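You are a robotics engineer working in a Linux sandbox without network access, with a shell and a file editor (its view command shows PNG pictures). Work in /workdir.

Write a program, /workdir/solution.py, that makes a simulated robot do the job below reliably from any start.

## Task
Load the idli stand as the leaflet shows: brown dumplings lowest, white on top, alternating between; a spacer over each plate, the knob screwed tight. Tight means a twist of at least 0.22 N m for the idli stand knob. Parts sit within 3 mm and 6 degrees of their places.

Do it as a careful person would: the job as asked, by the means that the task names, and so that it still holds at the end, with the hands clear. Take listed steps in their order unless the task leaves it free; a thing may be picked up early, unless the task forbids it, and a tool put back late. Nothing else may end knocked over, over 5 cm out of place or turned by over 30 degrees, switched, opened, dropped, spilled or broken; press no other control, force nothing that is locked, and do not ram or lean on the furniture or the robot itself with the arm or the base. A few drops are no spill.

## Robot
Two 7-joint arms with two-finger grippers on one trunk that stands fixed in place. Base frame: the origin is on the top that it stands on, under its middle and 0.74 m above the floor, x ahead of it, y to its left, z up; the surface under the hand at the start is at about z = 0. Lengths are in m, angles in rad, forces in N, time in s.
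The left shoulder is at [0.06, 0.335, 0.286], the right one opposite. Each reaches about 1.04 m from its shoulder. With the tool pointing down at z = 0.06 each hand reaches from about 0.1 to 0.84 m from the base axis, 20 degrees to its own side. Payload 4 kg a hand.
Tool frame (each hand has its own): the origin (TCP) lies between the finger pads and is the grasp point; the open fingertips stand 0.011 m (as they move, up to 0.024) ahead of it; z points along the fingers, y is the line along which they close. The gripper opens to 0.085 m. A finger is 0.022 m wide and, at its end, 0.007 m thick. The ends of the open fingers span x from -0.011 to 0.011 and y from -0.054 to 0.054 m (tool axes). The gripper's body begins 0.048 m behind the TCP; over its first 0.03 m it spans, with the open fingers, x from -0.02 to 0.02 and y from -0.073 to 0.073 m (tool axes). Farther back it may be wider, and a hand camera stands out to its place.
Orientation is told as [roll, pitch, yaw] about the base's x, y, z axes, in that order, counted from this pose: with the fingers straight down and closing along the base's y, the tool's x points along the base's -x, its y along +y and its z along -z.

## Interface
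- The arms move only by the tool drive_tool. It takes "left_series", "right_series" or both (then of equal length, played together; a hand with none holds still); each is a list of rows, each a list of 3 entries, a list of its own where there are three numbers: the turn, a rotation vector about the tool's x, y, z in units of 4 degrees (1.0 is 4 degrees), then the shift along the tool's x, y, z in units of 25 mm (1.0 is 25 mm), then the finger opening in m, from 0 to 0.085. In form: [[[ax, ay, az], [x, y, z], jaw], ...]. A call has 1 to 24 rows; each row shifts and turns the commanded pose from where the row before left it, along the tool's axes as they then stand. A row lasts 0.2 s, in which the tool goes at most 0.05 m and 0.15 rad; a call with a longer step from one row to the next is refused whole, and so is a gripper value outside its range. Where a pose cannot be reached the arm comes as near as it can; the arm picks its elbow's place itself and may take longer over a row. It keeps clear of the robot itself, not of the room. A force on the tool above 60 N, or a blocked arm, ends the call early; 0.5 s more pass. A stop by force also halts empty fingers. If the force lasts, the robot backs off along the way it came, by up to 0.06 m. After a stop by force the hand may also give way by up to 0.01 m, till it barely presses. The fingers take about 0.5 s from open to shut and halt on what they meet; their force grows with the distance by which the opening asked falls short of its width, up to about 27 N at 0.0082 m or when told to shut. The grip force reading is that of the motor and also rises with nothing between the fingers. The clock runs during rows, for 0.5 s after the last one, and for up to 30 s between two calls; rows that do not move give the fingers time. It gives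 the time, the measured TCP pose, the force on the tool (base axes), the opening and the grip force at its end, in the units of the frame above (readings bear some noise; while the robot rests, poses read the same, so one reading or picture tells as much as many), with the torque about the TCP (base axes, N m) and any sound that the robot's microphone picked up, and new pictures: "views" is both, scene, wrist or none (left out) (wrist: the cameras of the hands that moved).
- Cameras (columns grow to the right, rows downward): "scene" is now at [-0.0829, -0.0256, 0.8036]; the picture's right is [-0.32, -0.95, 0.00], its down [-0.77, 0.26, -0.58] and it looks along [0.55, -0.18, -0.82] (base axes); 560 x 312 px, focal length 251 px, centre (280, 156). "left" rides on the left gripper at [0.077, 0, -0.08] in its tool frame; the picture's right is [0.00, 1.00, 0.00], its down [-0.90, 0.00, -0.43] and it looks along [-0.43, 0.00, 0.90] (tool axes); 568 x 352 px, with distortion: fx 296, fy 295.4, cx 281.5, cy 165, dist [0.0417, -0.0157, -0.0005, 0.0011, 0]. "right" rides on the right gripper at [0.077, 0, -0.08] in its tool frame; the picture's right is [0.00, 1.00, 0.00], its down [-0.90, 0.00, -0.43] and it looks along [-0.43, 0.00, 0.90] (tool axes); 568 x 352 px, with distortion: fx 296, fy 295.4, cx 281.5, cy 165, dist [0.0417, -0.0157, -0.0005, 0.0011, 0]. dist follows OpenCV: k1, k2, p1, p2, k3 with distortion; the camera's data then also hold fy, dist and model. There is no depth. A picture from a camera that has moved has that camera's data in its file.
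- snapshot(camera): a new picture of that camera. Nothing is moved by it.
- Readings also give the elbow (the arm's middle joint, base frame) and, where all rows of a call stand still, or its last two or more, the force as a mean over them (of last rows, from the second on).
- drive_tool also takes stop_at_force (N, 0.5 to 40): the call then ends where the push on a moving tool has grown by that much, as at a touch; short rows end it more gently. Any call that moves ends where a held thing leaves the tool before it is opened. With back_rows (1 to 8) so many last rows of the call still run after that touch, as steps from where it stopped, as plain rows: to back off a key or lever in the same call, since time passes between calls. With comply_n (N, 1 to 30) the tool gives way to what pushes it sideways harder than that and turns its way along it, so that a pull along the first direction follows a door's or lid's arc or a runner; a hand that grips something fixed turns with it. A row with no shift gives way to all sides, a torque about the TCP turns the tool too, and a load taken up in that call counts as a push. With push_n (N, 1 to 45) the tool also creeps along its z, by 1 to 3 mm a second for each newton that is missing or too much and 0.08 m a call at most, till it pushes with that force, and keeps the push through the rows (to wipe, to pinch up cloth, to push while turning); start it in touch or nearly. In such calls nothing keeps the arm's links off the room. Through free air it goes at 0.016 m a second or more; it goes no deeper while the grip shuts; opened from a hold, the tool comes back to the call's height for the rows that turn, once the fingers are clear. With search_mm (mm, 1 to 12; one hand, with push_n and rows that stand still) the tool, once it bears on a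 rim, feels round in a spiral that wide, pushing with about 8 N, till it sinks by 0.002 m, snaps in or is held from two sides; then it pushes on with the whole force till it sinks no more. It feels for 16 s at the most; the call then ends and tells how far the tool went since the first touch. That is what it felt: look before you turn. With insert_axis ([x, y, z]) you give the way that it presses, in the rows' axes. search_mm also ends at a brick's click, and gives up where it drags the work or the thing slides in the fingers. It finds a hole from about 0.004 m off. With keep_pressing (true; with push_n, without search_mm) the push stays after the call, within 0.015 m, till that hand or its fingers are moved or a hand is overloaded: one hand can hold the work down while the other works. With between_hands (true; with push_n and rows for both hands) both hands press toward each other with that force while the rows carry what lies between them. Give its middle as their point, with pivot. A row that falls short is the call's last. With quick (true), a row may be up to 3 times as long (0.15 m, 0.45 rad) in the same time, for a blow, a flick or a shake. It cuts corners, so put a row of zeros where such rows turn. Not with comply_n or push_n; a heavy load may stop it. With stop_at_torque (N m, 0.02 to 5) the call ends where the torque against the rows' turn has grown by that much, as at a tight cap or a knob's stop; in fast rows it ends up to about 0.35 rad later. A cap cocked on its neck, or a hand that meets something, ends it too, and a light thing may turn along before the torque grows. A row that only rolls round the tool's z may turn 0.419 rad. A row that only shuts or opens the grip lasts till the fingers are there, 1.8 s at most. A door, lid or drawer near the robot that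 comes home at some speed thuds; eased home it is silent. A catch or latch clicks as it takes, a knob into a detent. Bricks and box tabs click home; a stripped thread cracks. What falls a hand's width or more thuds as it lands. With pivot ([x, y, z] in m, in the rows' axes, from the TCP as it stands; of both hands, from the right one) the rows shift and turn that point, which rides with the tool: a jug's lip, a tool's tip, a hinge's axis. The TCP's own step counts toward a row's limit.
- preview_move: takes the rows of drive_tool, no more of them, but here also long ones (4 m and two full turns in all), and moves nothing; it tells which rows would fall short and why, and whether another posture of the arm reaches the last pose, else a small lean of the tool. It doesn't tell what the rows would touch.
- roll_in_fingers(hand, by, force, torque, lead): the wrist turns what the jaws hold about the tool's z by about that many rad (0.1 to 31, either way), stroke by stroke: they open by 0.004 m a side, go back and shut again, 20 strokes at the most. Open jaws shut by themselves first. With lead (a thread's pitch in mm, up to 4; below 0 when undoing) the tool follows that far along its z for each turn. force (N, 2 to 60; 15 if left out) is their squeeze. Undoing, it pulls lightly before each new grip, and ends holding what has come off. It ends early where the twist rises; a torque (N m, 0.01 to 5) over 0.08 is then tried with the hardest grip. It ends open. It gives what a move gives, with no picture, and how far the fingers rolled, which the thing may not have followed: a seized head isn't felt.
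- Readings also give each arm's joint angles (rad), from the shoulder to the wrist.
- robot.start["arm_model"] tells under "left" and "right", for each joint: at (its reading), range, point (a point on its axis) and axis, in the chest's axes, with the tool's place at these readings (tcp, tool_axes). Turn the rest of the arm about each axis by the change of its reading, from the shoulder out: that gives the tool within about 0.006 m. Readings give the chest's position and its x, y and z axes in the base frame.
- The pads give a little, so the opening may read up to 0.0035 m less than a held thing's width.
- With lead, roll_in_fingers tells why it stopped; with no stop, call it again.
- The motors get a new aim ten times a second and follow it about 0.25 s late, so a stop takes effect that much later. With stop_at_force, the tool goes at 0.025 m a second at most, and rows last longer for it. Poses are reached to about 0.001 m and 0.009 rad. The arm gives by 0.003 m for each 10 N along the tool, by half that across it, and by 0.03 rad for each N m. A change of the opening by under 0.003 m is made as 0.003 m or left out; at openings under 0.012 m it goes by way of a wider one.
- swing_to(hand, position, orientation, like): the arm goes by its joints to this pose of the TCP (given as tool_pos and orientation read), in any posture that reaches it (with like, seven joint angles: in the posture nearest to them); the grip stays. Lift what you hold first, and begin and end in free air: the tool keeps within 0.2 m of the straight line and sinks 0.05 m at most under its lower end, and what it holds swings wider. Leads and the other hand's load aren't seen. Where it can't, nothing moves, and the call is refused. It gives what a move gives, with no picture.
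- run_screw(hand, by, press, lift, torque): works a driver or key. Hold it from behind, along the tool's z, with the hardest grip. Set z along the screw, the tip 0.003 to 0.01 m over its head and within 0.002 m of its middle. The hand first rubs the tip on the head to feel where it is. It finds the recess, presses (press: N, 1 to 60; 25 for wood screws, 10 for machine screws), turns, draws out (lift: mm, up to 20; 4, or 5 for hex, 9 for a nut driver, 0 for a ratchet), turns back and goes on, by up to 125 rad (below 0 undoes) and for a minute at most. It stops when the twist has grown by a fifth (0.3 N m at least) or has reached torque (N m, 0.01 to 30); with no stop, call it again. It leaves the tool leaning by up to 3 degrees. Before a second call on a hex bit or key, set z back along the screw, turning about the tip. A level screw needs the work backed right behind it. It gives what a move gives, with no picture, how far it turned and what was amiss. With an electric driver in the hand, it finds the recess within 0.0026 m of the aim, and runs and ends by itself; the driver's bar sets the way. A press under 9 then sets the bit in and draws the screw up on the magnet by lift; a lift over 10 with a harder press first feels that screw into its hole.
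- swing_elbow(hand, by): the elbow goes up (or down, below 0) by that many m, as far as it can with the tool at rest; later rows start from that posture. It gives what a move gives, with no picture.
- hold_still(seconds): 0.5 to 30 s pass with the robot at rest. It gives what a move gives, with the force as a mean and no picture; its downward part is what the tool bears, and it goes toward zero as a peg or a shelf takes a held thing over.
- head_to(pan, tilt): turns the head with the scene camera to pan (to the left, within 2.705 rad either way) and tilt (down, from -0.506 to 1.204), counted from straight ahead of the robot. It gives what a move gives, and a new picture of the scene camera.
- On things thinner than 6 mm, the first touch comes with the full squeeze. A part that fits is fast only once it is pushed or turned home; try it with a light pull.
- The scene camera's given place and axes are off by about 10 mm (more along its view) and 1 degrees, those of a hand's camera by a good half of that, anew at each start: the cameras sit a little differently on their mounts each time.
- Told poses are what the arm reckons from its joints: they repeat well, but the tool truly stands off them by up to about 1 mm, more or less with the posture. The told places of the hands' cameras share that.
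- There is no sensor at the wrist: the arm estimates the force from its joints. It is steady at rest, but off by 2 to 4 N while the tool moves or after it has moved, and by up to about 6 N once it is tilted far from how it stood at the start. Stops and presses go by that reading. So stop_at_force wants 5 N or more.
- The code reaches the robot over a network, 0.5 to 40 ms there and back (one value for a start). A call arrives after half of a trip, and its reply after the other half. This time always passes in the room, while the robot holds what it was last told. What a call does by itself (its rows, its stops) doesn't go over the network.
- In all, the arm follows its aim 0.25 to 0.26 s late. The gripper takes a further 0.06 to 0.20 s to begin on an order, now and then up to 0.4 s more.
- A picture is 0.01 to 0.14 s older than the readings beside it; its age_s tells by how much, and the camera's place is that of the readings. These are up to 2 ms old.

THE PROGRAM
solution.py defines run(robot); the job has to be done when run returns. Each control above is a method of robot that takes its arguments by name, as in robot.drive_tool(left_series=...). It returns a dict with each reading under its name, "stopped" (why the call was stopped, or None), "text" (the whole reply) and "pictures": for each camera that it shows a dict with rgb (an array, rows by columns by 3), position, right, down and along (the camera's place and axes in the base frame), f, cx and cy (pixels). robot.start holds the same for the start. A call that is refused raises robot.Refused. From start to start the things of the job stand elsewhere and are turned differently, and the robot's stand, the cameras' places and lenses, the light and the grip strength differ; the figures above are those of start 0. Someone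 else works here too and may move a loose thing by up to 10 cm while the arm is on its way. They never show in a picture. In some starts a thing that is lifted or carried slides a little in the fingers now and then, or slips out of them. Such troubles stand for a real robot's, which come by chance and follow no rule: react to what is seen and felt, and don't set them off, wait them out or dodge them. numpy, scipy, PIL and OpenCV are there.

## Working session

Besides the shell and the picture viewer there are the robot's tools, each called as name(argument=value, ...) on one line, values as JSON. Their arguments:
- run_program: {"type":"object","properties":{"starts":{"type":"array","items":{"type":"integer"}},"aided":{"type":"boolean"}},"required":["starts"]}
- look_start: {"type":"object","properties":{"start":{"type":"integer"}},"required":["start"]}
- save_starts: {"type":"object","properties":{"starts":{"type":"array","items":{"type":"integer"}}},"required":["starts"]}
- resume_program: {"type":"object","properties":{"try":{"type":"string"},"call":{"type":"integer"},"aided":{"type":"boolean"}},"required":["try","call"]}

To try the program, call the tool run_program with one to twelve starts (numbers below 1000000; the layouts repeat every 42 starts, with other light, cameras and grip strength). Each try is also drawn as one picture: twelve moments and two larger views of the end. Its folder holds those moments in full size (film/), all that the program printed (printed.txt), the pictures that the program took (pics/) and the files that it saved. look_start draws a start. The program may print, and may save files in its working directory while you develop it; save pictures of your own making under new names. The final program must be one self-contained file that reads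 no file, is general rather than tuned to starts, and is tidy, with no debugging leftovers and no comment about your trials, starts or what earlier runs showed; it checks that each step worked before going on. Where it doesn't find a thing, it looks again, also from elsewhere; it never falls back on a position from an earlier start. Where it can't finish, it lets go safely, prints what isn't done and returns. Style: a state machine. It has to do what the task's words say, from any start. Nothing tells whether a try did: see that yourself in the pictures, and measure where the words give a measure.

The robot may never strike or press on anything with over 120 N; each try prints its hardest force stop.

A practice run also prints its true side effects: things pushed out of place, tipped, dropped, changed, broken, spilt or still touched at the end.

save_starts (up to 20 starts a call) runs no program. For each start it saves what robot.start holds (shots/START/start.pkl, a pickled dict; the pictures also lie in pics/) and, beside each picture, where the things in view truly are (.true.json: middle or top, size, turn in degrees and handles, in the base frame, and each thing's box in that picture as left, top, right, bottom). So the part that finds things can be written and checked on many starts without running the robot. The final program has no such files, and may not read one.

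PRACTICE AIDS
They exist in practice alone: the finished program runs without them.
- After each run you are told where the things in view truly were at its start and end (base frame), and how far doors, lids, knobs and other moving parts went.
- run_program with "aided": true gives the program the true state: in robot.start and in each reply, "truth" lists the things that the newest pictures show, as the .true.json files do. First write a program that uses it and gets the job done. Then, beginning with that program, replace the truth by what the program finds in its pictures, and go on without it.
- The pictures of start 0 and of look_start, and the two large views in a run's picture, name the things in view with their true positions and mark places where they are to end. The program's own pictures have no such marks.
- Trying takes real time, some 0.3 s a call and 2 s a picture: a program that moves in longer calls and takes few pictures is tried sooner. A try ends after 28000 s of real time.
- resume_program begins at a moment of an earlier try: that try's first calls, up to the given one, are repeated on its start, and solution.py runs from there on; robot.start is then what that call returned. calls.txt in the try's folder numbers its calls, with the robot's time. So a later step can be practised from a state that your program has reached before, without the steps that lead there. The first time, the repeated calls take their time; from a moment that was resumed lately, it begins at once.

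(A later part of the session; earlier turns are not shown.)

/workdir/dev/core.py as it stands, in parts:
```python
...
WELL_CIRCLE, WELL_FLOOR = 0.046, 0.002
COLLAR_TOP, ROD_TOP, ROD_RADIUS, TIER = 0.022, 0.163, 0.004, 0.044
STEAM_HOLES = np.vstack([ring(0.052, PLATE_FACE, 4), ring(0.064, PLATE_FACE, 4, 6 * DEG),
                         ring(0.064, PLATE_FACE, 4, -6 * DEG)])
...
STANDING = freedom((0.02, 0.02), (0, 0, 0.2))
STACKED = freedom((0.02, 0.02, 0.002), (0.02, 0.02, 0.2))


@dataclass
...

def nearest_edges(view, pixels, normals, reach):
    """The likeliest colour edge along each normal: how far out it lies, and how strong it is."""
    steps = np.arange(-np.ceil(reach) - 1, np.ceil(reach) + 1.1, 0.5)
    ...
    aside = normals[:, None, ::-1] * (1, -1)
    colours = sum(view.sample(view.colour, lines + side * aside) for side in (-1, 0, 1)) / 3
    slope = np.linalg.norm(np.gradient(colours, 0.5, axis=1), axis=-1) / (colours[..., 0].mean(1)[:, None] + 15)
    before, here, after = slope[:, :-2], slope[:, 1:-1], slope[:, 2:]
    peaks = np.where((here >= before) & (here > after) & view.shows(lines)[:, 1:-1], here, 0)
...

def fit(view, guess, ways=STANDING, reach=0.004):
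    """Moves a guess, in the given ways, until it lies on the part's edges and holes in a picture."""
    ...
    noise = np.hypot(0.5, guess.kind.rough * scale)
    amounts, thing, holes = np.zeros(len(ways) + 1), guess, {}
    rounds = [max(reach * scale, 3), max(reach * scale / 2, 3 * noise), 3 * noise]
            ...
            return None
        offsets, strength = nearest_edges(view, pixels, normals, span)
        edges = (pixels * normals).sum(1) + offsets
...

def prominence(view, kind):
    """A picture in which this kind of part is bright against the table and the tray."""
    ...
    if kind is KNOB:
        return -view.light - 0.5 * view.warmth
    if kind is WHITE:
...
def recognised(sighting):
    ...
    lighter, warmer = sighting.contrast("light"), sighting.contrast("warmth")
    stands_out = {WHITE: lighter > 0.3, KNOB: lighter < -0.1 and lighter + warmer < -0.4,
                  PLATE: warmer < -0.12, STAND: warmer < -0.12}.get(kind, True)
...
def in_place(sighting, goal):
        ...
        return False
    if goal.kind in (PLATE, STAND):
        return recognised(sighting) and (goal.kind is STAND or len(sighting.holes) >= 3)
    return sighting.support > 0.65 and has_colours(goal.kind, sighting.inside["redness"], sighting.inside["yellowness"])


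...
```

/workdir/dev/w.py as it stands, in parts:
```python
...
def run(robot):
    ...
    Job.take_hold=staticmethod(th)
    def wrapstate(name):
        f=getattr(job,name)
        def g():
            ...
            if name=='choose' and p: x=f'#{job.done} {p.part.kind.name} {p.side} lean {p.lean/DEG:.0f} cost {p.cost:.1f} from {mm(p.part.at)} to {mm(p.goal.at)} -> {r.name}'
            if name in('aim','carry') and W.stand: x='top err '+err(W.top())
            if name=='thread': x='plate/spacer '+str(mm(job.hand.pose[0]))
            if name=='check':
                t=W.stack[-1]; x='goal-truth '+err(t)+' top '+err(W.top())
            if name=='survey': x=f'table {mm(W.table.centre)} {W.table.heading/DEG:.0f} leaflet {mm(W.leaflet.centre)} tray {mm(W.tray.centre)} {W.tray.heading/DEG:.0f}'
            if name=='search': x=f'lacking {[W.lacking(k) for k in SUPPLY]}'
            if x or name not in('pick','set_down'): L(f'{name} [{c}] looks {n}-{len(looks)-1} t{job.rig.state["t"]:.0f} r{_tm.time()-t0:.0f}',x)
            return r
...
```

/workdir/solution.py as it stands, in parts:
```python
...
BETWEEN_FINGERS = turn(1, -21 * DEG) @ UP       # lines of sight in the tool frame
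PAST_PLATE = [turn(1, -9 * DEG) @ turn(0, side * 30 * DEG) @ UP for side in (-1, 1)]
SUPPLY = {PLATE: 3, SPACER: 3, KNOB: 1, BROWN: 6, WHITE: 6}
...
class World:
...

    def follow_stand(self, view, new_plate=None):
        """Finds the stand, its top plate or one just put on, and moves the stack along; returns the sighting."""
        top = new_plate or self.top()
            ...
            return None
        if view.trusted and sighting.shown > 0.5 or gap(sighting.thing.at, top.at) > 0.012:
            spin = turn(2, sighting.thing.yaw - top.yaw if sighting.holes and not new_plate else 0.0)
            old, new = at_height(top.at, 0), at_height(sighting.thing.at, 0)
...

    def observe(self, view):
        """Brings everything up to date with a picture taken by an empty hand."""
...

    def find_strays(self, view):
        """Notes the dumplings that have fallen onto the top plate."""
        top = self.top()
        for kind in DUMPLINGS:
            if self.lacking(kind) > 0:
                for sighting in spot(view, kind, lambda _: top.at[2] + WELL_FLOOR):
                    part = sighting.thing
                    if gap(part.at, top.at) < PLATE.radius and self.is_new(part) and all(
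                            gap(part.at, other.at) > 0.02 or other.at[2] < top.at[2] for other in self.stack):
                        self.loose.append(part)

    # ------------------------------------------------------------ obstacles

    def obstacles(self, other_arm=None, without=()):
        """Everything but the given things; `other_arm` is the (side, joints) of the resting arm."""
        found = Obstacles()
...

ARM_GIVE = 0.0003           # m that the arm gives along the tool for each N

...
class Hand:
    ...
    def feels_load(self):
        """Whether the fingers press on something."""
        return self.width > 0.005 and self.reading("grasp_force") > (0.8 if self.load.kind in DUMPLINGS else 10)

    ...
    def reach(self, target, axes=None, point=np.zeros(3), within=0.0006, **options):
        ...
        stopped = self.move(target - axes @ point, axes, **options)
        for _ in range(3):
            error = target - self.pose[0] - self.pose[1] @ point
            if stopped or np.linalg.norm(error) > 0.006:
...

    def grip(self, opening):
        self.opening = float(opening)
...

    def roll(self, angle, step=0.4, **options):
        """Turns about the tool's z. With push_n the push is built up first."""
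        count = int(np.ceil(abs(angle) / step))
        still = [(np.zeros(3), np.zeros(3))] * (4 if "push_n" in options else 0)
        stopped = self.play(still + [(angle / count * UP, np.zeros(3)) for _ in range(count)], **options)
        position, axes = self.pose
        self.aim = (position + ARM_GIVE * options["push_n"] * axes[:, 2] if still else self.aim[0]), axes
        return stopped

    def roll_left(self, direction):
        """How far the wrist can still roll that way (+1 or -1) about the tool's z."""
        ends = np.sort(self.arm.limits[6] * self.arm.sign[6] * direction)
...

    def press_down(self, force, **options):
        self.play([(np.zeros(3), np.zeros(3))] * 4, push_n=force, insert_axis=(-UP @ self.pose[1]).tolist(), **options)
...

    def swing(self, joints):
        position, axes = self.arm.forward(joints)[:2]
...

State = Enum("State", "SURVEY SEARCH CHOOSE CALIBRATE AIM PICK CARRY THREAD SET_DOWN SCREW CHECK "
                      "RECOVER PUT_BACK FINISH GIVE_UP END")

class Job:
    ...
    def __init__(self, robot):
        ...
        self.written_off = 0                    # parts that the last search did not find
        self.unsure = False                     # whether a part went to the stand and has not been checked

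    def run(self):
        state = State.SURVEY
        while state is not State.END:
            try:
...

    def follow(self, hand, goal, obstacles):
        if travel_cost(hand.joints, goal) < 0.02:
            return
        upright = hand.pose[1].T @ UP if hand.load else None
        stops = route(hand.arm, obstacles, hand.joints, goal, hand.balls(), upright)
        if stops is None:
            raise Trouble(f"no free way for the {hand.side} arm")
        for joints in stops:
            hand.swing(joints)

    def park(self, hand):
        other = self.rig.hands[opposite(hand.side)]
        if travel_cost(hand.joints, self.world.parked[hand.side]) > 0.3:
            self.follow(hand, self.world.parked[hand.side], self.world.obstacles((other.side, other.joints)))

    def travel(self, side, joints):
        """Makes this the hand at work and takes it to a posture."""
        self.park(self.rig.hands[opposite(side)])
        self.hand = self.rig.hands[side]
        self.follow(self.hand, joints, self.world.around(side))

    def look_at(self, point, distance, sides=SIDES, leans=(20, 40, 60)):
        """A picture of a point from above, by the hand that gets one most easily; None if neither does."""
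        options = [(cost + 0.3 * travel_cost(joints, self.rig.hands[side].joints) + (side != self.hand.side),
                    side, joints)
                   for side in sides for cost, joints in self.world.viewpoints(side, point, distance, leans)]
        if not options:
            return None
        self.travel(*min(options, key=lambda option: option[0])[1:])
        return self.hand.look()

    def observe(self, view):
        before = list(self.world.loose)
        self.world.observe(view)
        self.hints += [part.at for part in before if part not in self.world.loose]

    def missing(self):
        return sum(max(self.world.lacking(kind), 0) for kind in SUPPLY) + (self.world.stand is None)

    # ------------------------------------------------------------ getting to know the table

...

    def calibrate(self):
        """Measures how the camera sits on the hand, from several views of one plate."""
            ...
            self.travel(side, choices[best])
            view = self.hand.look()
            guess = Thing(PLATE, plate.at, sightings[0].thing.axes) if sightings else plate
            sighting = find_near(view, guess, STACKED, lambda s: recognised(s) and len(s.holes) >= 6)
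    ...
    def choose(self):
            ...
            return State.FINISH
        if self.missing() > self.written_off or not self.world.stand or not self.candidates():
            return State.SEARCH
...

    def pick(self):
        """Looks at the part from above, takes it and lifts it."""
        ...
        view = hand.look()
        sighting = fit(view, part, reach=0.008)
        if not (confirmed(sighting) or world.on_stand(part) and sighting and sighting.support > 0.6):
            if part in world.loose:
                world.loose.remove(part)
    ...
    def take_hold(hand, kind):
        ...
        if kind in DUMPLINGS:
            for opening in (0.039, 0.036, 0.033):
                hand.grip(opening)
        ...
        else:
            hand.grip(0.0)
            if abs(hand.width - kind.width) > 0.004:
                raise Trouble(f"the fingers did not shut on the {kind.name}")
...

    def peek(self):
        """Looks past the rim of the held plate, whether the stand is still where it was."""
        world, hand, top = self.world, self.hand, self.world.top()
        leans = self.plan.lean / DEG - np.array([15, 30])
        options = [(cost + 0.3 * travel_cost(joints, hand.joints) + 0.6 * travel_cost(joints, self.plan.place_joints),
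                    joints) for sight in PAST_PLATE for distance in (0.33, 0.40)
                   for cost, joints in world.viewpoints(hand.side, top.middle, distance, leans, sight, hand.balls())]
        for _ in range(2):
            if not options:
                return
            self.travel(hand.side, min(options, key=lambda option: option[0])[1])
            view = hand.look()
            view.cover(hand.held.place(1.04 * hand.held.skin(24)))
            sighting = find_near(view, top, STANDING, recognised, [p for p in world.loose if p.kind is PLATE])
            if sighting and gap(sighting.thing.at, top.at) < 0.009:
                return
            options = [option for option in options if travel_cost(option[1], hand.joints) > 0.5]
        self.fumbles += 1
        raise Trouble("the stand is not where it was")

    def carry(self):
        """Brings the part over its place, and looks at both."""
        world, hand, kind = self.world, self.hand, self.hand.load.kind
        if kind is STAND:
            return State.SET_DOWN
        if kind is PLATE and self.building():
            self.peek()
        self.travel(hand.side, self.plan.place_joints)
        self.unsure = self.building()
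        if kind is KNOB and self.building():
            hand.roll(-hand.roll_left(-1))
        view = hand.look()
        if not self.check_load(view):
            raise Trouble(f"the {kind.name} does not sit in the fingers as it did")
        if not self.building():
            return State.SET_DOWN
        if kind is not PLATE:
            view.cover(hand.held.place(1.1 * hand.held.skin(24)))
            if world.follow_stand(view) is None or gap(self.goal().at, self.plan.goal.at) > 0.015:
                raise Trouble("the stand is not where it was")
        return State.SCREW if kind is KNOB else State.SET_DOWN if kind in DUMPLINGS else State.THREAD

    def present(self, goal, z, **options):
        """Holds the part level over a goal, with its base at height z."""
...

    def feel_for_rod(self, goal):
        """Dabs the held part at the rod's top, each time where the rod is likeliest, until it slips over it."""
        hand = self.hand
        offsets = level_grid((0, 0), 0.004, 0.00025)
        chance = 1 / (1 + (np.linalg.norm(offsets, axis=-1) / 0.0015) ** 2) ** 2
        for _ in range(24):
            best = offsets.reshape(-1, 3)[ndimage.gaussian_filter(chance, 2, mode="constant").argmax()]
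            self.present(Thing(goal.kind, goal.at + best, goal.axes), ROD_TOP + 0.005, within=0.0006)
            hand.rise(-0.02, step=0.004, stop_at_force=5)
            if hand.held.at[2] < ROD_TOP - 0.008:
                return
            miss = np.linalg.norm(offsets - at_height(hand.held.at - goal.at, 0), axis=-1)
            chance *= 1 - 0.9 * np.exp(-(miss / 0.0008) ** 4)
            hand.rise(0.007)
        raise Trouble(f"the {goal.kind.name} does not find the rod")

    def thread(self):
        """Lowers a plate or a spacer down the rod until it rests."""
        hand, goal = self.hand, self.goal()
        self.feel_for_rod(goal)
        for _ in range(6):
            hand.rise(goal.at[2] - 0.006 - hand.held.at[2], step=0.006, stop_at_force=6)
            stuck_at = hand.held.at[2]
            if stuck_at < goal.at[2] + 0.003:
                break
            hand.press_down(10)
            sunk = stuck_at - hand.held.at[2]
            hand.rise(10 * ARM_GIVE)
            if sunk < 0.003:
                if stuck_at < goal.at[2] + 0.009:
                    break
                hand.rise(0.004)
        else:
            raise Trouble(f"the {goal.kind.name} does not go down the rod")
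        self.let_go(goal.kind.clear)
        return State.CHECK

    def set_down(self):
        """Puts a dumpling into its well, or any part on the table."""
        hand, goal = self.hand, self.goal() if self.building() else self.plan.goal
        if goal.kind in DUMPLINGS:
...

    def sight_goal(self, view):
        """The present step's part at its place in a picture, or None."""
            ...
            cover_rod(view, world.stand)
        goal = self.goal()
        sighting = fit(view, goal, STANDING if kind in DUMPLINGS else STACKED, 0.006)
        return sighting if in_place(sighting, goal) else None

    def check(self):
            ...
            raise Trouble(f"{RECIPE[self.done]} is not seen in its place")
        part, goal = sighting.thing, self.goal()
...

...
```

```bash
cd /workdir/dev; cat > e1.py <<'E'
from ed import *
sub(T,"COLLAR_TOP, ROD_TOP, ROD_RADIUS, TIER = 0.022, 0.163, 0.004, 0.044",
 "COLLAR_TOP, ROD_TOP, ROD_RADIUS, TIER = 0.022, 0.163, 0.004, 0.044\nROD_SHOULDER = 0.152        # above it the rod is a thinner thread")
# ---- vision
sub(F,'''STACKED = freedom((0.02, 0.02, 0.002), (0.02, 0.02, 0.2))
''','''STACKED = freedom((0.02, 0.02, 0.002), (0.02, 0.02, 0.2))
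SHADE_IN_WELL = {BROWN: (0.2, 1.0, 0.3), WHITE: (1.0, 0.0, 0.3)}    # how a dumpling's colour differs from its well's
''')
sub(F,'''def nearest_edges(view, pixels, normals, reach):
    """The likeliest colour edge along each normal: how far out it lies, and how strong it is."""''',
'''def nearest_edges(view, pixels, normals, reach, shade=None):
    """The likeliest colour edge along each normal: how far out it lies, and how strong it is.

    With `shade`, only edges count whose inner side has more of that colour.
    """''')
sub(F,'''    slope = np.linalg.norm(np.gradient(colours, 0.5, axis=1), axis=-1) / (colours[..., 0].mean(1)[:, None] + 15)
''','''    change = np.gradient(colours, 0.5, axis=1) / (colours[..., :1].mean(1, keepdims=True) + 15)
    slope = np.linalg.norm(change, axis=-1) if shade is None else np.maximum(-change @ shade, 0)
''')
sub(F,'''    amounts, thing, holes = np.zeros''','''    shade = SHADE_IN_WELL.get(guess.kind) if ways is STANDING and guess.at[2] > COLLAR_TOP else None
    amounts, thing, holes = np.zeros''')
sub(F,"nearest_edges(view, pixels, normals, span)","nearest_edges(view, pixels, normals, span, shade)")
sub(F,"return -view.light - 0.5 * view.warmth","return -0.5 * view.light - view.warmth")
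sub(F,"KNOB: lighter < -0.1 and lighter + warmer < -0.4,","KNOB: lighter < 0.05 and lighter + warmer < -0.35,")
sub(F,'''    if goal.kind in (PLATE, STAND):
        return recognised(sighting) and (goal.kind is STAND or len(sighting.holes) >= 3)
''','''    if goal.kind in (PLATE, STAND):
        unmoved = gap(sighting.thing.at, goal.at) < 0.004 and sighting.shown > 0.22 and sighting.support > 0.9
        return unmoved or recognised(sighting) and (goal.kind is STAND or len(sighting.holes) >= 3)
''')
E
python3 e1.py; python3 build.py; cat > z5.py <<'E'
from lk import *
import core
for run in ('029_start2','029_start3','029_start6'):
    ls=looks(run); errs=[]; fp=[]
    for i,l in enumerate(ls):
        T=things(l); P=[t for t,x in zip(T,l['things']) if x[3] and t.kind is PLATE]
        if not P or l['mount'] is None or l['state'] not in('check','carry','aim','pick'): continue
        v=view(l); h=held(l)
        if h: v.cover(h.place(1.1*h.skin(24)))
        s=fit(v,P[-1],STACKED,0.007)
        if not in_place(s,P[-1]) or len(s.holes)<5: continue
        top=s.thing; cover_rod(v,[t for t in T if t.kind is STAND][0]); TR=truth(l)
        tp=[t for t in TR if t.kind is PLATE and abs(t.at[2]-P[-1].at[2])<0.004]
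        if not tp: continue
        for w in range(4):
            g=at_height(well_of(top,w),P[-1].at[2]+WELL_FLOOR)
            there=[t for t in TR if t.kind in DUMPLINGS and np.linalg.norm(t.at-g)<0.012]
            known=[t for t in T if t.kind in DUMPLINGS and np.linalg.norm(t.at-g)<0.012]
            for k in DUMPLINGS:
                f=fit(v,Thing(k,g),STANDING,0.006); ok=in_place(f,Thing(k,g)) and f.shown>0.6
                if there and there[0].kind is k:
                    if ok: errs.append((k.name[0],*mm((f.thing.at-top.at)-(there[0].at-tp[0].at))[:2],f.support,f.contrast('light'),f.contrast('warmth')))
                    elif v.shows(v.project(Thing(k,g).place(Thing(k,g).skin(8)))).mean()>0.8: print(' miss',run,i,w,desc(f))
                elif ok and not (known and known[0].kind is k): print(' false',run,i,w,l['state'],l['done'],desc(f))
    for c in 'bw':
        E=np.array([e[1:] for e in errs if e[0]==c]); d=np.hypot(*E[:,:2].T)
        print(run,c,len(E),'err50/90/max',np.percentile(d,[50,90,100]),'sup min %.2f'%E[:,2].min(),'dl',np.percentile(E[:,3],[0,10,100]).round(2).tolist(),'dw',np.percentile(E[:,4],[0,10,100]).round(2).tolist())
E
python3 z5.py | cut -c1-200 | awk 'NR<=45'
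```

```text
 miss 029_start2 49 1 brown dumpling at [352.6 175.6  24. ] yaw 1.6 tilt 0.0 shown 0.73 sup 0.54 holes 0 in [4.24, 0.48, 0.26, -0.04] dl -0.19 dw 0.25
 miss 029_start2 49 3 brown dumpling at [360.7  83.6  24. ] yaw -9.6 tilt 0.0 shown 0.71 sup 0.65 holes 0 in [4.43, 0.44, 0.25, -0.05] dl -0.27 dw 0.20
 miss 029_start2 125 2 brown dumpling at [326.2  94.7  68. ] yaw -3.8 tilt 0.0 shown 1.00 sup 0.58 holes 0 in [4.45, 0.44, 0.25, -0.05] dl -0.26 dw 0.23
 false 029_start2 125 3 check 11 white dumpling at [391.1 100.5  68. ] yaw 3.7 tilt 0.0 shown 1.00 sup 1.00 holes 0 in [5.2, 0.25, 0.08, 0.09] dl 0.55 dw -0.04
 miss 029_start2 130 2 brown dumpling at [326.2  93.9  68. ] yaw 1.8 tilt 0.0 shown 1.00 sup 0.52 holes 0 in [4.36, 0.44, 0.23, -0.03] dl -0.35 dw 0.23
 false 029_start2 141 1 check 15 white dumpling at [311.8 125.3 112. ] yaw -1.1 tilt 0.0 shown 1.00 sup 1.00 holes 0 in [5.3, 0.2, 0.07, 0.07] dl 0.79 dw -0.08
 false 029_start2 144 2 check 16 white dumpling at [361.3  83.6 112. ] yaw 0.3 tilt 0.0 shown 1.00 sup 1.00 holes 0 in [5.31, 0.2, 0.07, 0.07] dl 0.80 dw -0.08
 miss 029_start2 154 0 white dumpling at [360.7 179.6 112. ] yaw 2.3 tilt 0.0 shown 1.00 sup 0.65 holes 0 in [5.21, 0.22, 0.08, 0.07] dl 0.61 dw -0.06
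 miss 029_start2 154 3 white dumpling at [407.4 129.1 112. ] yaw -4.1 tilt 0.0 shown 1.00 sup 0.54 holes 0 in [5.05, 0.26, 0.08, 0.09] dl 0.65 dw -0.03
029_start2 b 42 err50/90/max [0.9 1.3 2.2] sup min 0.67 dl [0.08, 0.11, 0.33] dw [0.24, 0.26, 0.34]
029_start2 w 22 err50/90/max [0.6 1.7 2.7] sup min 0.73 dl [0.18, 0.27, 0.85] dw [-0.09, -0.08, 0.03]
 false 029_start3 42 3 carry 2 white dumpling at [308.4 158.5  24. ] yaw -0.5 tilt 0.0 shown 0.69 sup 0.67 holes 0 in [5.09, 0.17, 0.01, 0.14] dl 0.06 dw -0.03
 miss 029_start3 55 1 brown dumpling at [237.5 225.2  24. ] yaw 2.1 tilt 0.0 shown 0.90 sup 0.58 holes 0 in [4.16, 0.46, 0.23, 0.01] dl -0.40 dw 0.29
 miss 029_start3 55 2 brown dumpling at [243.2 160.7  24. ] yaw -0.6 tilt 0.0 shown 1.00 sup 0.56 holes 0 in [4.23, 0.38, 0.18, 0.02] dl -0.32 dw 0.25
 miss 029_start3 101 0 brown dumpling at [268.2 243.5  68. ] yaw -1.4 tilt 0.0 shown 0.73 sup 0.57 holes 0 in [4.08, 0.52, 0.24, 0.02] dl -0.94 dw 0.39
 miss 029_start3 103 0 brown dumpling at [268.5 244.1  68. ] yaw 2.9 tilt 0.0 shown 0.75 sup 0.58 holes 0 in [4.17, 0.51, 0.25, 0.01] dl -0.80 dw 0.37
 miss 029_start3 105 0 brown dumpling at [267.6 243.9  68. ] yaw 0.4 tilt 0.0 shown 0.73 sup 0.51 holes 0 in [4.12, 0.52, 0.25, 0.01] dl -0.89 dw 0.38
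 miss 029_start3 114 0 brown dumpling at [269.1 242.3  68. ] yaw -0.3 tilt 0.0 shown 1.00 sup 0.54 holes 0 in [4.33, 0.51, 0.27, -0.04] dl -0.08 dw 0.25
 miss 029_start3 117 1 white dumpling at [227.1 194.6  68. ] yaw 3.9 tilt 0.0 shown 0.73 sup 0.63 holes 0 in [5.28, 0.25, 0.08, 0.1] dl -0.03 dw 0.09
 false 029_start3 131 0 check 14 white dumpling at [237.5 224.2 112. ] yaw 0.6 tilt 0.0 shown 1.00 sup 1.00 holes 0 in [5.4, 0.13, 0.0, 0.12] dl 0.79 dw -0.07
 false 029_start3 134 1 check 15 white dumpling at [244.4 160.3 112. ] yaw -1.1 tilt 0.0 shown 0.94 sup 1.00 holes 0 in [5.37, 0.14, 0.01, 0.13] dl 0.88 dw -0.06
 false 029_start3 141 2 check 16 white dumpling at [308.8 167.3 112. ] yaw 1.8 tilt 0.0 shown 1.00 sup 1.00 holes 0 in [5.39, 0.23, 0.07, 0.1] dl 0.84 dw -0.08
029_start3 b 50 err50/90/max [0.7 1.3 1.5] sup min 0.67 dl [-0.72, -0.14, 0.34] dw [0.22, 0.25, 0.38]
029_start3 w 21 err50/90/max [0.8 2.3 2.5] sup min 0.69 dl [-0.01, 0.3, 0.86] dw [-0.07, -0.07, 0.08]
 miss 029_start6 110 1 brown dumpling at [274.5 203.2  24. ] yaw -1.9 tilt 0.0 shown 1.00 sup 0.48 holes 0 in [4.26, 0.34, 0.17, -0.01] dl -0.27 dw 0.25
 miss 029_start6 110 2 brown dumpling at [278.1 137.5  24. ] yaw 11.0 tilt 0.0 shown 1.00 sup 0.58 holes 0 in [4.3, 0.32, 0.16, -0.01] dl -0.19 dw 0.25
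 false 029_start6 170 0 check 14 white dumpling at [279.6 202.7 112. ] yaw 1.0 tilt 0.0 shown 1.00 sup 1.00 holes 0 in [5.35, 0.07, -0.02, 0.11] dl 0.89 dw -0.06
 false 029_start6 173 1 check 15 white dumpling at [279.4 137.7 112. ] yaw 0.3 tilt 0.0 shown 0.92 sup 1.00 holes 0 in [5.19, 0.18, 0.03, 0.12] dl 0.82 dw -0.05
 false 029_start6 180 2 check 16 white dumpling at [344.8 137.4 112. ] yaw 0.9 tilt 0.0 shown 1.00 sup 1.00 holes 0 in [5.23, 0.18, 0.03, 0.12] dl 0.86 dw -0.06
 miss 029_start6 186 3 None
029_start6 b 64 err50/90/max [0.7 3.8 4.6] sup min 0.82 dl [-0.18, 0.21, 0.37] dw [0.2, 0.24, 0.32]
029_start6 w 11 err50/90/max [0.6 1.  1.5] sup min 0.77 dl [0.1, 0.58, 0.86] dw [-0.07, -0.06, 0.02]
```

```bash
cd /workdir/dev; cat > e2.py <<'E'
from ed import *
sub(F,'''SHADE_IN_WELL = {BROWN: (0.2, 1.0, 0.3), WHITE: (1.0, 0.0, 0.3)}    # how a dumpling's colour differs from its well's
''','')
sub(F,'''    With `shade`, only edges count whose inner side has more of that colour.''','''    With `shade`, an image of the view, the edges are those at which it falls off outward.''')
between(F,"    colours = sum(view.sample(view.colour","    before, here, after",'''    values = sum(view.sample(view.colour if shade is None else shade, lines + side * aside) for side in (-1, 0, 1)) / 3
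    slope = -np.gradient(values, 0.5, axis=1)
    if shade is None:
        slope = np.linalg.norm(slope, axis=-1) / (values[..., 0].mean(1)[:, None] + 15)
''')
sub(F,'''    shade = SHADE_IN_WELL.get(guess.kind) if ways is STANDING and guess.at[2] > COLLAR_TOP else None
''','''    in_well = guess.kind in DUMPLINGS and ways is STANDING and guess.at[2] > COLLAR_TOP
    shade = None if not in_well else view.light if guess.kind is WHITE else view.warmth + view.redness
''')
sub(F,'''    return sighting.support > 0.65 and has_colours(goal.kind, sighting.inside["redness"], sighting.inside["yellowness"])
''','''    return (sighting.support > 0.65 and (goal.kind is not WHITE or sighting.contrast("light") > 0.15)
            and has_colours(goal.kind, sighting.inside["redness"], sighting.inside["yellowness"]))
''')
E
python3 e2.py; python3 build.py; python3 z5.py | grep -v "false.*check 1[14-7]" | cut -c1-200 | awk 'NR<=45'
```

```text
 miss 029_start2 154 3 white dumpling at [406.9 129.1 112. ] yaw -5.7 tilt 0.0 shown 1.00 sup 0.56 holes 0 in [5.06, 0.26, 0.08, 0.09] dl 0.66 dw -0.02
029_start2 b 47 err50/90/max [0.9 2.3 4.8] sup min 0.68 dl [-0.35, -0.06, 0.31] dw [0.22, 0.25, 0.34]
029_start2 w 23 err50/90/max [0.6 1.5 2.7] sup min 0.71 dl [0.17, 0.28, 0.84] dw [-0.09, -0.08, 0.02]
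 miss 029_start3 117 1 white dumpling at [226.3 194.9  68. ] yaw 3.4 tilt 0.0 shown 0.73 sup 0.71 holes 0 in [5.32, 0.25, 0.08, 0.1] dl -0.06 dw 0.13
 miss 029_start3 117 2 brown dumpling at [275.8 154.   68. ] yaw -1.0 tilt 0.0 shown 1.00 sup 0.48 holes 0 in [4.28, 0.55, 0.29, -0.02] dl -0.50 dw 0.32
 miss 029_start3 123 1 white dumpling at [225.2 194.9  68. ] yaw 2.3 tilt 0.0 shown 0.75 sup 0.78 holes 0 in [5.23, 0.24, 0.08, 0.09] dl -0.01 dw 0.08
029_start3 b 55 err50/90/max [0.8 1.8 3.6] sup min 0.72 dl [-1.02, -0.35, 0.34] dw [0.22, 0.24, 0.43]
029_start3 w 20 err50/90/max [0.9 2.2 2.4] sup min 0.81 dl [0.28, 0.32, 0.86] dw [-0.08, -0.07, 0.01]
 miss 029_start6 110 1 brown dumpling at [274.4 202.4  24. ] yaw 0.5 tilt 0.0 shown 1.00 sup 0.65 holes 0 in [4.26, 0.33, 0.17, -0.01] dl -0.23 dw 0.25
 miss 029_start6 156 1 white dumpling at [265.8 167.3  68. ] yaw -1.7 tilt 0.0 shown 0.90 sup 0.77 holes 0 in [4.98, 0.2, 0.04, 0.12] dl 0.08 dw 0.01
 miss 029_start6 186 3 None
029_start6 b 65 err50/90/max [1.2 4.  4.9] sup min 0.87 dl [-0.19, 0.16, 0.38] dw [0.19, 0.25, 0.33]
029_start6 w 10 err50/90/max [0.7 1.  1. ] sup min 0.98 dl [0.57, 0.6, 0.85] dw [-0.07, -0.06, -0.04]
```

```bash
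cd /workdir/dev; cat > z6.py <<'E'
from lk import *
import core
src=open('core.py').read(); a=src.index('def fit('); b=src.index('def prominence')
cases=[]
for run in ('029_start2','029_start3','029_start6'):
    for i,l in enumerate(looks(run)):
        T=things(l); P=[t for t,x in zip(T,l['things']) if x[3] and t.kind is PLATE]
        if not P or l['mount'] is None or l['state'] not in('check','pick','carry','aim'): continue
        v=view(l); h=held(l)
        if h: v.cover(h.place(1.1*h.skin(24)))
        s=fit(v,P[-1],STACKED,0.007)
        if not in_place(s,P[-1]) or len(s.holes)<5: continue
        top=s.thing; cover_rod(v,[t for t in T if t.kind is STAND][0]); TR=truth(l)
        tp=[t for t in TR if t.kind is PLATE and abs(t.at[2]-P[-1].at[2])<0.004]
        if not tp: continue
        for w in range(4):
            g=at_height(well_of(top,w),P[-1].at[2]+WELL_FLOOR)
            there=[t for t in TR if t.kind is BROWN and np.linalg.norm(t.at-g)<0.012 and t.raw['tilt']<10]
            if there and v.shows(v.project(Thing(BROWN,g).place(Thing(BROWN,g).skin(8)))).mean()>0.8: cases.append((v,g,there[0].at-tp[0].at+top.at,l['state']=='check' and RECIPE[l['done']].well==w))
rng=np.random.default_rng(0)
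for expr in ('view.warmth + view.redness','2*view.redness','2*view.colour[...,1]/(view.colour[...,0]+40)','2*view.colour[...,1]/(view.colour[...,0]+100)*1.5','(view.colour[...,1]*0.02+view.redness)','2*view.redness+np.minimum(view.light,4.6)*0.5','2*view.redness-0.7*view.yellowness+0.3*np.minimum(view.light,4.4)'):
    ns=dict(vars(core)); exec(src[a:b].replace('view.warmth + view.redness',expr),ns); E=[]
    for v,g,t,main in cases:
        f=ns['fit'](v,Thing(BROWN,g+np.r_[rng.normal(0,0.001,2),0]),STANDING,0.006); E.append((gap(f.thing.at,t)*1e3 if f else 9,f.support if f else 0,main))
    E=np.array(E); M=E[E[:,2]>0]
    print(expr[:60].ljust(60),np.percentile(E[:,0],[50,90,100]),(E[:,1]<0.66).sum(),'| main',np.percentile(M[:,0],[50,90,100]),M[:,1].min().round(2),len(M),len(E))
E
python3 z6.py
```

```text
view.warmth + view.redness                                   [0.8 1.8 6.7] 2 | main [0.7 1.5 2.3] 0.92 23 148
2*view.redness                                               [0.8 1.6 4.4] 1 | main [0.8 1.5 2.2] 0.9 23 148
2*view.colour[...,1]/(view.colour[...,0]+40)                 [0.7 1.4 9. ] 2 | main [0.7 1.1 2.1] 0.9 23 148
2*view.colour[...,1]/(view.colour[...,0]+100)*1.5            [0.7 1.2 4.5] 2 | main [0.7 1.  1.3] 0.94 23 148
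(view.colour[...,1]*0.02+view.redness)                       [0.6 1.2 3.2] 0 | main [0.6 1.  1.1] 0.92 23 148
2*view.redness+np.minimum(view.light,4.6)*0.5                [0.8 1.4 3.3] 3 | main [0.8 1.1 1.6] 0.98 23 148
2*view.redness-0.7*view.yellowness+0.3*np.minimum(view.light [0.8 1.3 4. ] 2 | main [0.8 1.  1.6] 0.94 23 148
```

```bash
cd /workdir/dev; cat > e3.py <<'E'
from ed import *
sub(F,'''    in_well = guess.kind in DUMPLINGS and ways is STANDING and guess.at[2] > COLLAR_TOP
    shade = None if not in_well else view.light if guess.kind is WHITE else view.warmth + view.redness
''','''    shade = None
    if guess.kind in DUMPLINGS and ways is STANDING and guess.at[2] > COLLAR_TOP:   # not the well's rim
        shade = view.light if guess.kind is WHITE else view.redness + 0.02 * view.colour[..., 1]
''')
# ---- rig
sub(K,"ARM_GIVE = 0.0003           # m that the arm gives along the tool for each N","ARM_GIVE = 0.0006           # m by which the commanded pose leads the tool for each N of push")
sub(K,"(0.8 if self.load.kind in DUMPLINGS else 10)","(0.45 if self.load.kind in DUMPLINGS else 10)")
between(K,"        for _ in range(3):\n            error = target","    def grip(",'''        for tolerance in (0.012, 0.006, 0.004):
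            error = target - self.pose[0] - self.pose[1] @ point
            if stopped or np.linalg.norm(error) > tolerance:
                raise Trouble(f"the {self.side} hand did not get there ({stopped or 'it fell short'})")
            if np.abs(error).max() < within:
                break
            stopped = self.move(self.aim[0] + 0.8 * error)

''')
between(K,"    def roll(self","    def roll_left",'''    def roll(self, angle, step=0.4, **options):
        """Turns about the tool's z, with any push built up first. Returns whether a rising twist stopped it."""
        count = int(np.ceil(abs(angle) / step))
        push = options.get("push_n", 0)
        still = [(np.zeros(3), np.zeros(3))] * (4 if push else 0)
        stopped = self.play(still + [(angle / count * UP, np.zeros(3)) for _ in range(count)], **options)
        position, axes = self.pose
        self.aim = (position if stopped else position + ARM_GIVE * push * axes[:, 2] if push else self.aim[0]), axes
        return bool(stopped) and "torque" in stopped

''')
# ---- world
between(W,"    def find_strays","    # ------------------------------------------------------------ obstacles",'''    def find_strays(self, view):
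        """Notes the dumplings that have fallen onto the top plate, into a well or beside one."""
        top = self.top()
        for kind in DUMPLINGS:
            if self.lacking(kind) > 0:
                wells = [Thing(kind, well_of(top, index)) for index in range(4)]
                sightings = [s for well in wells for s in [fit(view, well, reach=0.006)]
                             if in_place(s, well) and s.shown > 0.6 and s.support > 0.8]
                for sighting in sightings + spot(view, kind, lambda _: wells[0].at[2]):
                    part = sighting.thing
                    if gap(part.at, top.at) < PLATE.radius and self.is_new(part) and all(
                            gap(part.at, other.at) > 0.02 or other.at[2] < top.at[2] for other in self.stack):
                        self.loose.append(part)

''')
# ---- job
sub(J,'''State = Enum("State", "SURVEY SEARCH CHOOSE CALIBRATE AIM PICK CARRY THREAD SET_DOWN SCREW CHECK "
                      "RECOVER PUT_BACK FINISH GIVE_UP END")''','''State = Enum("State", "SURVEY SEARCH LOCATE CHOOSE CALIBRATE AIM PICK CARRY THREAD FILL SCREW TIGHTEN CHECK "
                      "RECOVER PUT_BACK SET_DOWN FINISH GIVE_UP END")''')
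sub(J,'''has not been checked

''','''has not been checked
        self.astray = False                     # whether the stand was missed at its place
        self.tight = False                      # whether the knob has borne the proof twist

''')
between(J,"    def follow(self","    def observe(self",'''    def follow(self, hand, goal, obstacles):
        """Swings a hand to a posture; False if there is no free way."""
        if travel_cost(hand.joints, goal) < 0.02:
            return True
        upright = hand.pose[1].T @ UP if hand.load else None
        stops = route(hand.arm, obstacles, hand.joints, goal, hand.balls(), upright)
        for joints in stops or []:
            hand.swing(joints)
        return stops is not None

    def park(self, hand):
        other, rest = self.rig.hands[opposite(hand.side)], self.world.parked[hand.side]
        if travel_cost(hand.joints, rest) > 0.3 and not self.follow(
                hand, rest, self.world.obstacles((other.side, other.joints))):
            raise Trouble(f"no free way to park the {hand.side} arm")

    def try_travel(self, side, joints):
        """Makes this the hand at work and takes it to a posture; False if there is no free way."""
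        self.park(self.rig.hands[opposite(side)])
        self.hand = self.rig.hands[side]
        return self.follow(self.hand, joints, self.world.around(side))

    def travel(self, side, joints):
        if not self.try_travel(side, joints):
            raise Trouble(f"no free way for the {side} arm")

    def look_at(self, point, distance, sides=SIDES, leans=(20, 40, 60)):
        """A picture of a point from above, by the hand that gets one most easily; None if neither does."""
        options = [(cost + 0.3 * travel_cost(joints, self.rig.hands[side].joints) + (side != self.hand.side),
                    side, joints)
                   for side in sides for cost, joints in self.world.viewpoints(side, point, distance, leans)]
        for _, side, joints in sorted(options, key=lambda option: option[0])[:12:4]:
            if self.try_travel(side, joints):
                return self.hand.look()
        return None

    def aim_anew(self, goal):
        """Gives the held part another goal; False if the hand has no good way down to it."""
        world, hand, plan = self.world, self.hand, self.plan
        headings = HEADINGS
        if world.keyed(goal):
            headings = plan.pick_heading + goal.yaw - plan.part.yaw + np.arange(4) * 90 * DEG
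        rated = world.approaches(hand.side, goal, plan.lean, headings, world.around(hand.side))
        costs = np.nan_to_num(rated.cost + 0.3 * travel_cost(rated.joints, hand.joints), nan=np.inf).ravel()
        if costs.min() < 7:
            plan.goal, plan.place_joints = goal, rated.joints.reshape(-1, 7)[costs.argmin()]
        return costs.min() < 7

''')
sub(J,'''    def calibrate(self):''','''    def locate(self):
        """Looks for the stand round its last place."""
        world = self.world
        for distance, leans in ((0.42, (20, 40, 60)), (0.34, (20, 40, 60)), (0.48, (0, 20))):
            view = self.look_at(world.top().at, distance, leans=leans)
            if view and world.follow_stand(view):
                self.astray = False
                return State.CHOOSE
        raise Trouble("the stand is not found")

    def calibrate(self):''')
sub(J,'''        if self.missing() > self.written_off''','''        if self.astray:
            return State.LOCATE
        if self.missing() > self.written_off''')
between(J,"        view = self.hand.look()\n        if self.world.follow_stand(view) is None:","    def pick(self",'''        self.expect_stand(self.hand.look())
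        return State.PICK

    def expect_stand(self, view):
        """Follows the stand in a picture, which has to show it where the transfer under way leads."""
        self.astray = self.world.follow_stand(view) is None
        if self.astray or gap(self.goal().at, self.plan.goal.at) > 0.012:
            raise Trouble("the stand is not where it was")

''')
sub(J,'''        sighting = fit(view, part, reach=0.008)
        if not (confirmed(sighting) or world.on_stand(part) and sighting and sighting.support > 0.6):
''','''        accept = (lambda sighting: in_place(sighting, part)) if world.on_stand(part) else confirmed
        sighting = find_near(view, part, STANDING, accept, [other for other in world.things() if other is not part])
        if sighting is None:
''')
between(J,"            for opening in (0.039, 0.036, 0.033):","        else:\n            hand.grip(0.0)",'''            hand.grip(0.041)
            for _ in range(3):
                hand.grip(0.0375)
                hand.grip(0.034)
                if hand.width < 0.0345:
                    break
''')
between(J,"    def peek(self","    def present(self",'''    def peek(self):
        """Looks past the held part, whether the stand is still where it was."""
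        world, hand, top = self.world, self.hand, self.world.top()
        leans = self.plan.lean / DEG - np.array([15, 30] if hand.load.kind is PLATE else [0, 15])
        options = [(cost + 0.3 * travel_cost(joints, hand.joints) + 0.6 * travel_cost(joints, self.plan.place_joints),
                    joints) for sight in PAST_LOAD for distance in (0.33, 0.40)
                   for cost, joints in world.viewpoints(hand.side, top.middle, distance, leans, sight, hand.balls())]
        for _ in range(2):
            if not options:
                break
            best = min(options, key=lambda option: option[0])[1]
            options = [option for option in options if travel_cost(option[1], best) > 0.5]
            if self.try_travel(hand.side, best):
                view = hand.look()
                view.cover(hand.held.place(1.05 * hand.held.skin(24)))
                self.astray = world.follow_stand(view, slack=0.009) is None
                if not self.astray:
                    break
        if self.astray:
            raise Trouble("the stand is not where it was")

    def carry(self):
        """Brings the part over its place, and looks at both."""
        hand, kind = self.hand, self.hand.load.kind
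        if kind is STAND:
            return State.SET_DOWN
        if self.building() and (kind is PLATE or self.astray):
            self.peek()
        if self.building() and gap(self.goal().at, self.plan.goal.at) > 0.008 and not self.aim_anew(self.goal()):
            return State.PUT_BACK
        self.travel(hand.side, self.plan.place_joints)
        self.unsure = self.building()
        if kind is KNOB and self.building():
            hand.roll(-hand.roll_left(-1))
        view = hand.look()
        if not self.check_load(view):
            raise Trouble(f"the {kind.name} does not sit in the fingers as it did")
        if not self.building():
            return State.SET_DOWN
        if kind is not PLATE:
            view.cover(hand.held.place(1.1 * hand.held.skin(24)))
            self.expect_stand(view)
        return State.SCREW if kind is KNOB else State.FILL if kind in DUMPLINGS else State.THREAD

''')
between(J,"    def feel_for_rod","    def sight_goal",'''    def feel_for_rod(self, goal):
        """Dabs the held part down, each time where the rod is likeliest, until it passes the rod's shoulder."""
        hand = self.hand
        offsets = level_grid((0, 0), 0.004, 0.00025)
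        chance = 1 / (1 + (np.linalg.norm(offsets, axis=-1) / 0.0015) ** 2) ** 2
        for _ in range(24):
            best = offsets.reshape(-1, 3)[ndimage.gaussian_filter(chance, 1.5, mode="constant").argmax()]
            self.present(Thing(goal.kind, goal.at + best, goal.axes), ROD_TOP + 0.005)
            hand.rise(-0.032, step=0.005, stop_at_force=5)
            miss = np.linalg.norm(offsets - at_height(hand.held.at - goal.at, 0), axis=-1)
            if hand.held.at[2] > (ROD_TOP + ROD_SHOULDER) / 2:
                chance *= 1 - 0.9 * np.exp(-(miss / 0.0012) ** 4)
            else:
                chance *= (1 - 0.85 * np.exp(-(miss / 0.0006) ** 4)) * (0.05 + np.exp(-(miss / 0.0018) ** 4))
                if hand.held.at[2] > ROD_SHOULDER - 0.007:
                    hand.nudge_down(8)
                if hand.held.at[2] < ROD_SHOULDER - 0.007:
                    return
            hand.rise(ROD_TOP + 0.005 - hand.held.at[2])
        raise Trouble(f"the {goal.kind.name} does not find the rod")

    def thread(self):
        """Lowers a plate or a spacer down the rod until it rests."""
        hand, goal = self.hand, self.goal()
        self.feel_for_rod(goal)
        for _ in range(5):
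            hand.rise(goal.at[2] - 0.006 - hand.held.at[2], step=0.006, stop_at_force=6)
            stuck_at = hand.held.at[2]
            if stuck_at < goal.at[2] + 0.003:
                break
            hand.nudge_down(10)
            if hand.held.at[2] > stuck_at - 0.003:
                if stuck_at < goal.at[2] + 0.009:
                    break
                hand.rise(0.004)
        else:
            raise Trouble(f"the {goal.kind.name} does not go down the rod")
        self.let_go(goal.kind.clear)
        return State.CHECK

    def fill(self):
        """Puts a dumpling into its well, after a close look at the plate."""
        hand, goal, top = self.hand, self.goal(), self.world.top()
        self.present(goal, goal.at[2] + 0.025)
        view = hand.look()
        view.cover(hand.held.place(1.1 * hand.held.skin(24)))
        cover_rod(view, self.world.stand)
        sighting = fit(view, top, STACKED, 0.003)
        if sighting and len(sighting.holes) >= 3:
            well = well_of(sighting.thing, RECIPE[self.done].well)
            if gap(well, goal.at) < 0.004:
                goal.at[:2] = well[:2]
        self.present(goal, goal.at[2] + 0.002, step=0.006, within=0.0005)
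        self.let_go(0.044)
        return State.CHECK

    def screw(self):
        """Sets the knob on the rod and gives it the first turn, in which it has to sink."""
        hand = self.hand
        self.present(self.goal(), ROD_TOP + 0.006, within=0.0004)
        hand.rise(-0.014, step=0.003, stop_at_force=6)
        hand.press_down(6)
        start, stroke = hand.pose[0][2], hand.roll_left(1)
        hand.roll(stroke, step=0.3, push_n=6)
        sunk = start - hand.pose[0][2]
        hand.move(hand.pose[0])
        if sunk < 0.4 * PITCH * stroke / (2 * np.pi):
            hand.roll(-hand.roll_left(-1))
            raise Trouble("the knob did not catch the thread")
        hand.load = None
        return State.TIGHTEN

    def tighten(self):
        """Runs the knob down stroke by stroke, pressing the stand to the table, and proves it tight."""
        seat = self.goal().at + 0.004 * UP + grip_offset(KNOB, 0.0, 0.0)
        if np.linalg.norm(self.hand.pose[0] - seat) > 0.02:
            self.travel(self.plan.side, self.plan.place_joints)
            self.expect_stand(self.hand.look())
            self.hand.reach(seat + 0.035 * UP)
        hand = self.hand

        def regrip(back):
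            hand.move(hand.pose[0])
            hand.grip(KNOB.clear)
            if back:
                hand.roll(-hand.roll_left(-1))
            hand.reach(seat, tool_axes(bearing((0, 0), hand.pose[1][:, 0]), 0.0), within=0.001)
            self.take_hold(hand, KNOB)

        for number in range(14):
            regrip(back=True)
            if hand.roll(hand.roll_left(1), step=0.3, push_n=10 if number < 4 else 20, stop_at_torque=SEAT_TWIST):
                regrip(back=hand.roll_left(1) < 1.2)
                if hand.roll(min(hand.roll_left(1), 1.8), step=0.09, push_n=20, stop_at_torque=PROOF_TWIST):
                    break
        else:
            raise Trouble("the knob does not get tight")
        self.tight = True
        hand.grip(KNOB.clear)
        hand.rise(0.07)
        hand.grip(0.085)
        return State.CHECK

''')
sub(J,'''        goal = self.goal()
        sighting = fit(view, goal, STANDING if''','''        goal = self.goal()
        if kind is KNOB and not self.tight:
            goal.at[2] += 0.004
        sighting = fit(view, goal, STANDING if''')
sub(J,'''        part, goal = sighting.thing, self.goal()
''','''        if kind is KNOB and not self.tight:
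            self.unsure = True
            return State.TIGHTEN
        part, goal = sighting.thing, self.goal()
''')
between(J,"        hand.rise(max((ROD_TOP + 0.07","    def finish",'''        height = max((ROD_TOP + 0.07 if near else 0.12) - hand.pose[0][2], 0.005)
        if hand.rise(height, step=0.015, stop_at_force=12) and hand.load:
            self.let_go(hand.load.kind.clear)
        if hand.load:
            return State.CARRY if self.fumbles < 3 else State.PUT_BACK
        hand.grip(0.085)
        return State.CHECK if self.unsure else State.CHOOSE

    def put_back(self):
        """Takes a part that cannot go on to its goal to a free place, where it can be taken anew."""
        world, part = self.world, self.plan.part
        home = [part.at] if part.kind in DUMPLINGS and not world.on_stand(part) else []
        for point in chain(home, world.free_spots(part)[::2][:30]):
            if self.aim_anew(Thing(part.kind, point)) and self.try_travel(self.hand.side, self.plan.place_joints):
                self.unsure = False
                return State.SET_DOWN
        raise Trouble(f"there is no place to put the {part.kind.name} down")

    def set_down(self):
        """Puts the held part on the table or on the tray."""
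        hand, goal = self.hand, self.plan.goal
        if goal.kind in DUMPLINGS:
            self.present(goal, goal.at[2] + 0.015)
            self.present(goal, goal.at[2] + 0.002, step=0.005)
        else:
            above = 0.01 if goal.kind is STAND else 0.03
            self.present(goal, goal.at[2] + above)
            hand.rise(-above - 0.008, step=0.004, stop_at_force=5)
        self.let_go(goal.kind.clear)
        if goal.kind is STAND:
            self.world.stand.at = goal.at
        else:
            self.world.loose.append(goal)
        self.observe(hand.look())
        return State.CHOOSE

''')
between(K,"    def press_down","    def swing",'''    def press_down(self, force):
        self.play([(np.zeros(3), np.zeros(3))] * 4, push_n=force, insert_axis=(-UP @ self.pose[1]).tolist())
        self.aim = self.pose[0] - ARM_GIVE * force * UP, self.aim[1]

    def nudge_down(self, force):
        """Presses down for a moment, then eases off."""
        before = self.pose[0][2]
        self.press_down(force)
        if self.pose[0][2] < before - 0.003:
            self.aim = self.pose[0], self.aim[1]
        else:
            self.rise(ARM_GIVE * force)

''')
sub(W,"PAST_PLATE = [","PAST_LOAD = [")
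sub(W,'''    def follow_stand(self, view, new_plate=None):
        """Finds the stand, its top plate or one just put on, and moves the stack along; returns the sighting."""''','''    def follow_stand(self, view, new_plate=None, slack=0.0):
        """Finds the stand, its top plate or one just put on; the stack follows a shift of more than `slack`."""''')
sub(W,'''        if view.trusted and sighting.shown > 0.5 or gap(sighting.thing.at, top.at) > 0.012:
''','''        if gap(sighting.thing.at, top.at) >= (slack if view.trusted and sighting.shown > 0.5 else 0.012):
''')
sub('./w.py',"if name in('aim','carry') and W.stand","if name in('aim','carry','locate') and W.stand")
sub('./w.py',"            if name=='check':\n","            if name=='check' and r is State.CHOOSE:\n")
sub('./w.py',"if x or name not in('pick','set_down')","if x or name not in('pick','set_down','fill')")
sub('./w.py',"    def wrapstate(name):","""    _lg=job.let_go
    def lg(o):
        if G['state']=='fill':
            T=[t for t in G['truth'] if t.kind is PLATE and abs(t.at[2]-W.top().at[2])<0.004]
            if T: G['well']=min((well_of(T[0],i) for i in range(4)),key=lambda w:gap(w,job.goal().at))
        _lg(o)
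    job.let_go=lg
    def wrapstate(name):""")
sub('./w.py',"x='goal-truth '+err(t)+' top '+err(W.top())","""x='goal-truth '+err(t)+' top '+err(W.top())
                D=[d for d in G['truth'] if d.kind is t.kind and np.linalg.norm(d.at-t.at)<0.012]
                if t.kind in DUMPLINGS and D and 'well' in G: x+=f" INWELL {gap(D[0].at,G['well'])*1e3:.1f}" """)
E
python3 e3.py; python3 build.py w.py; python3 -c "import core"; grep -n "lose_stand\|PAST_PLATE" ../solution.py
```

```text
(no output)
```

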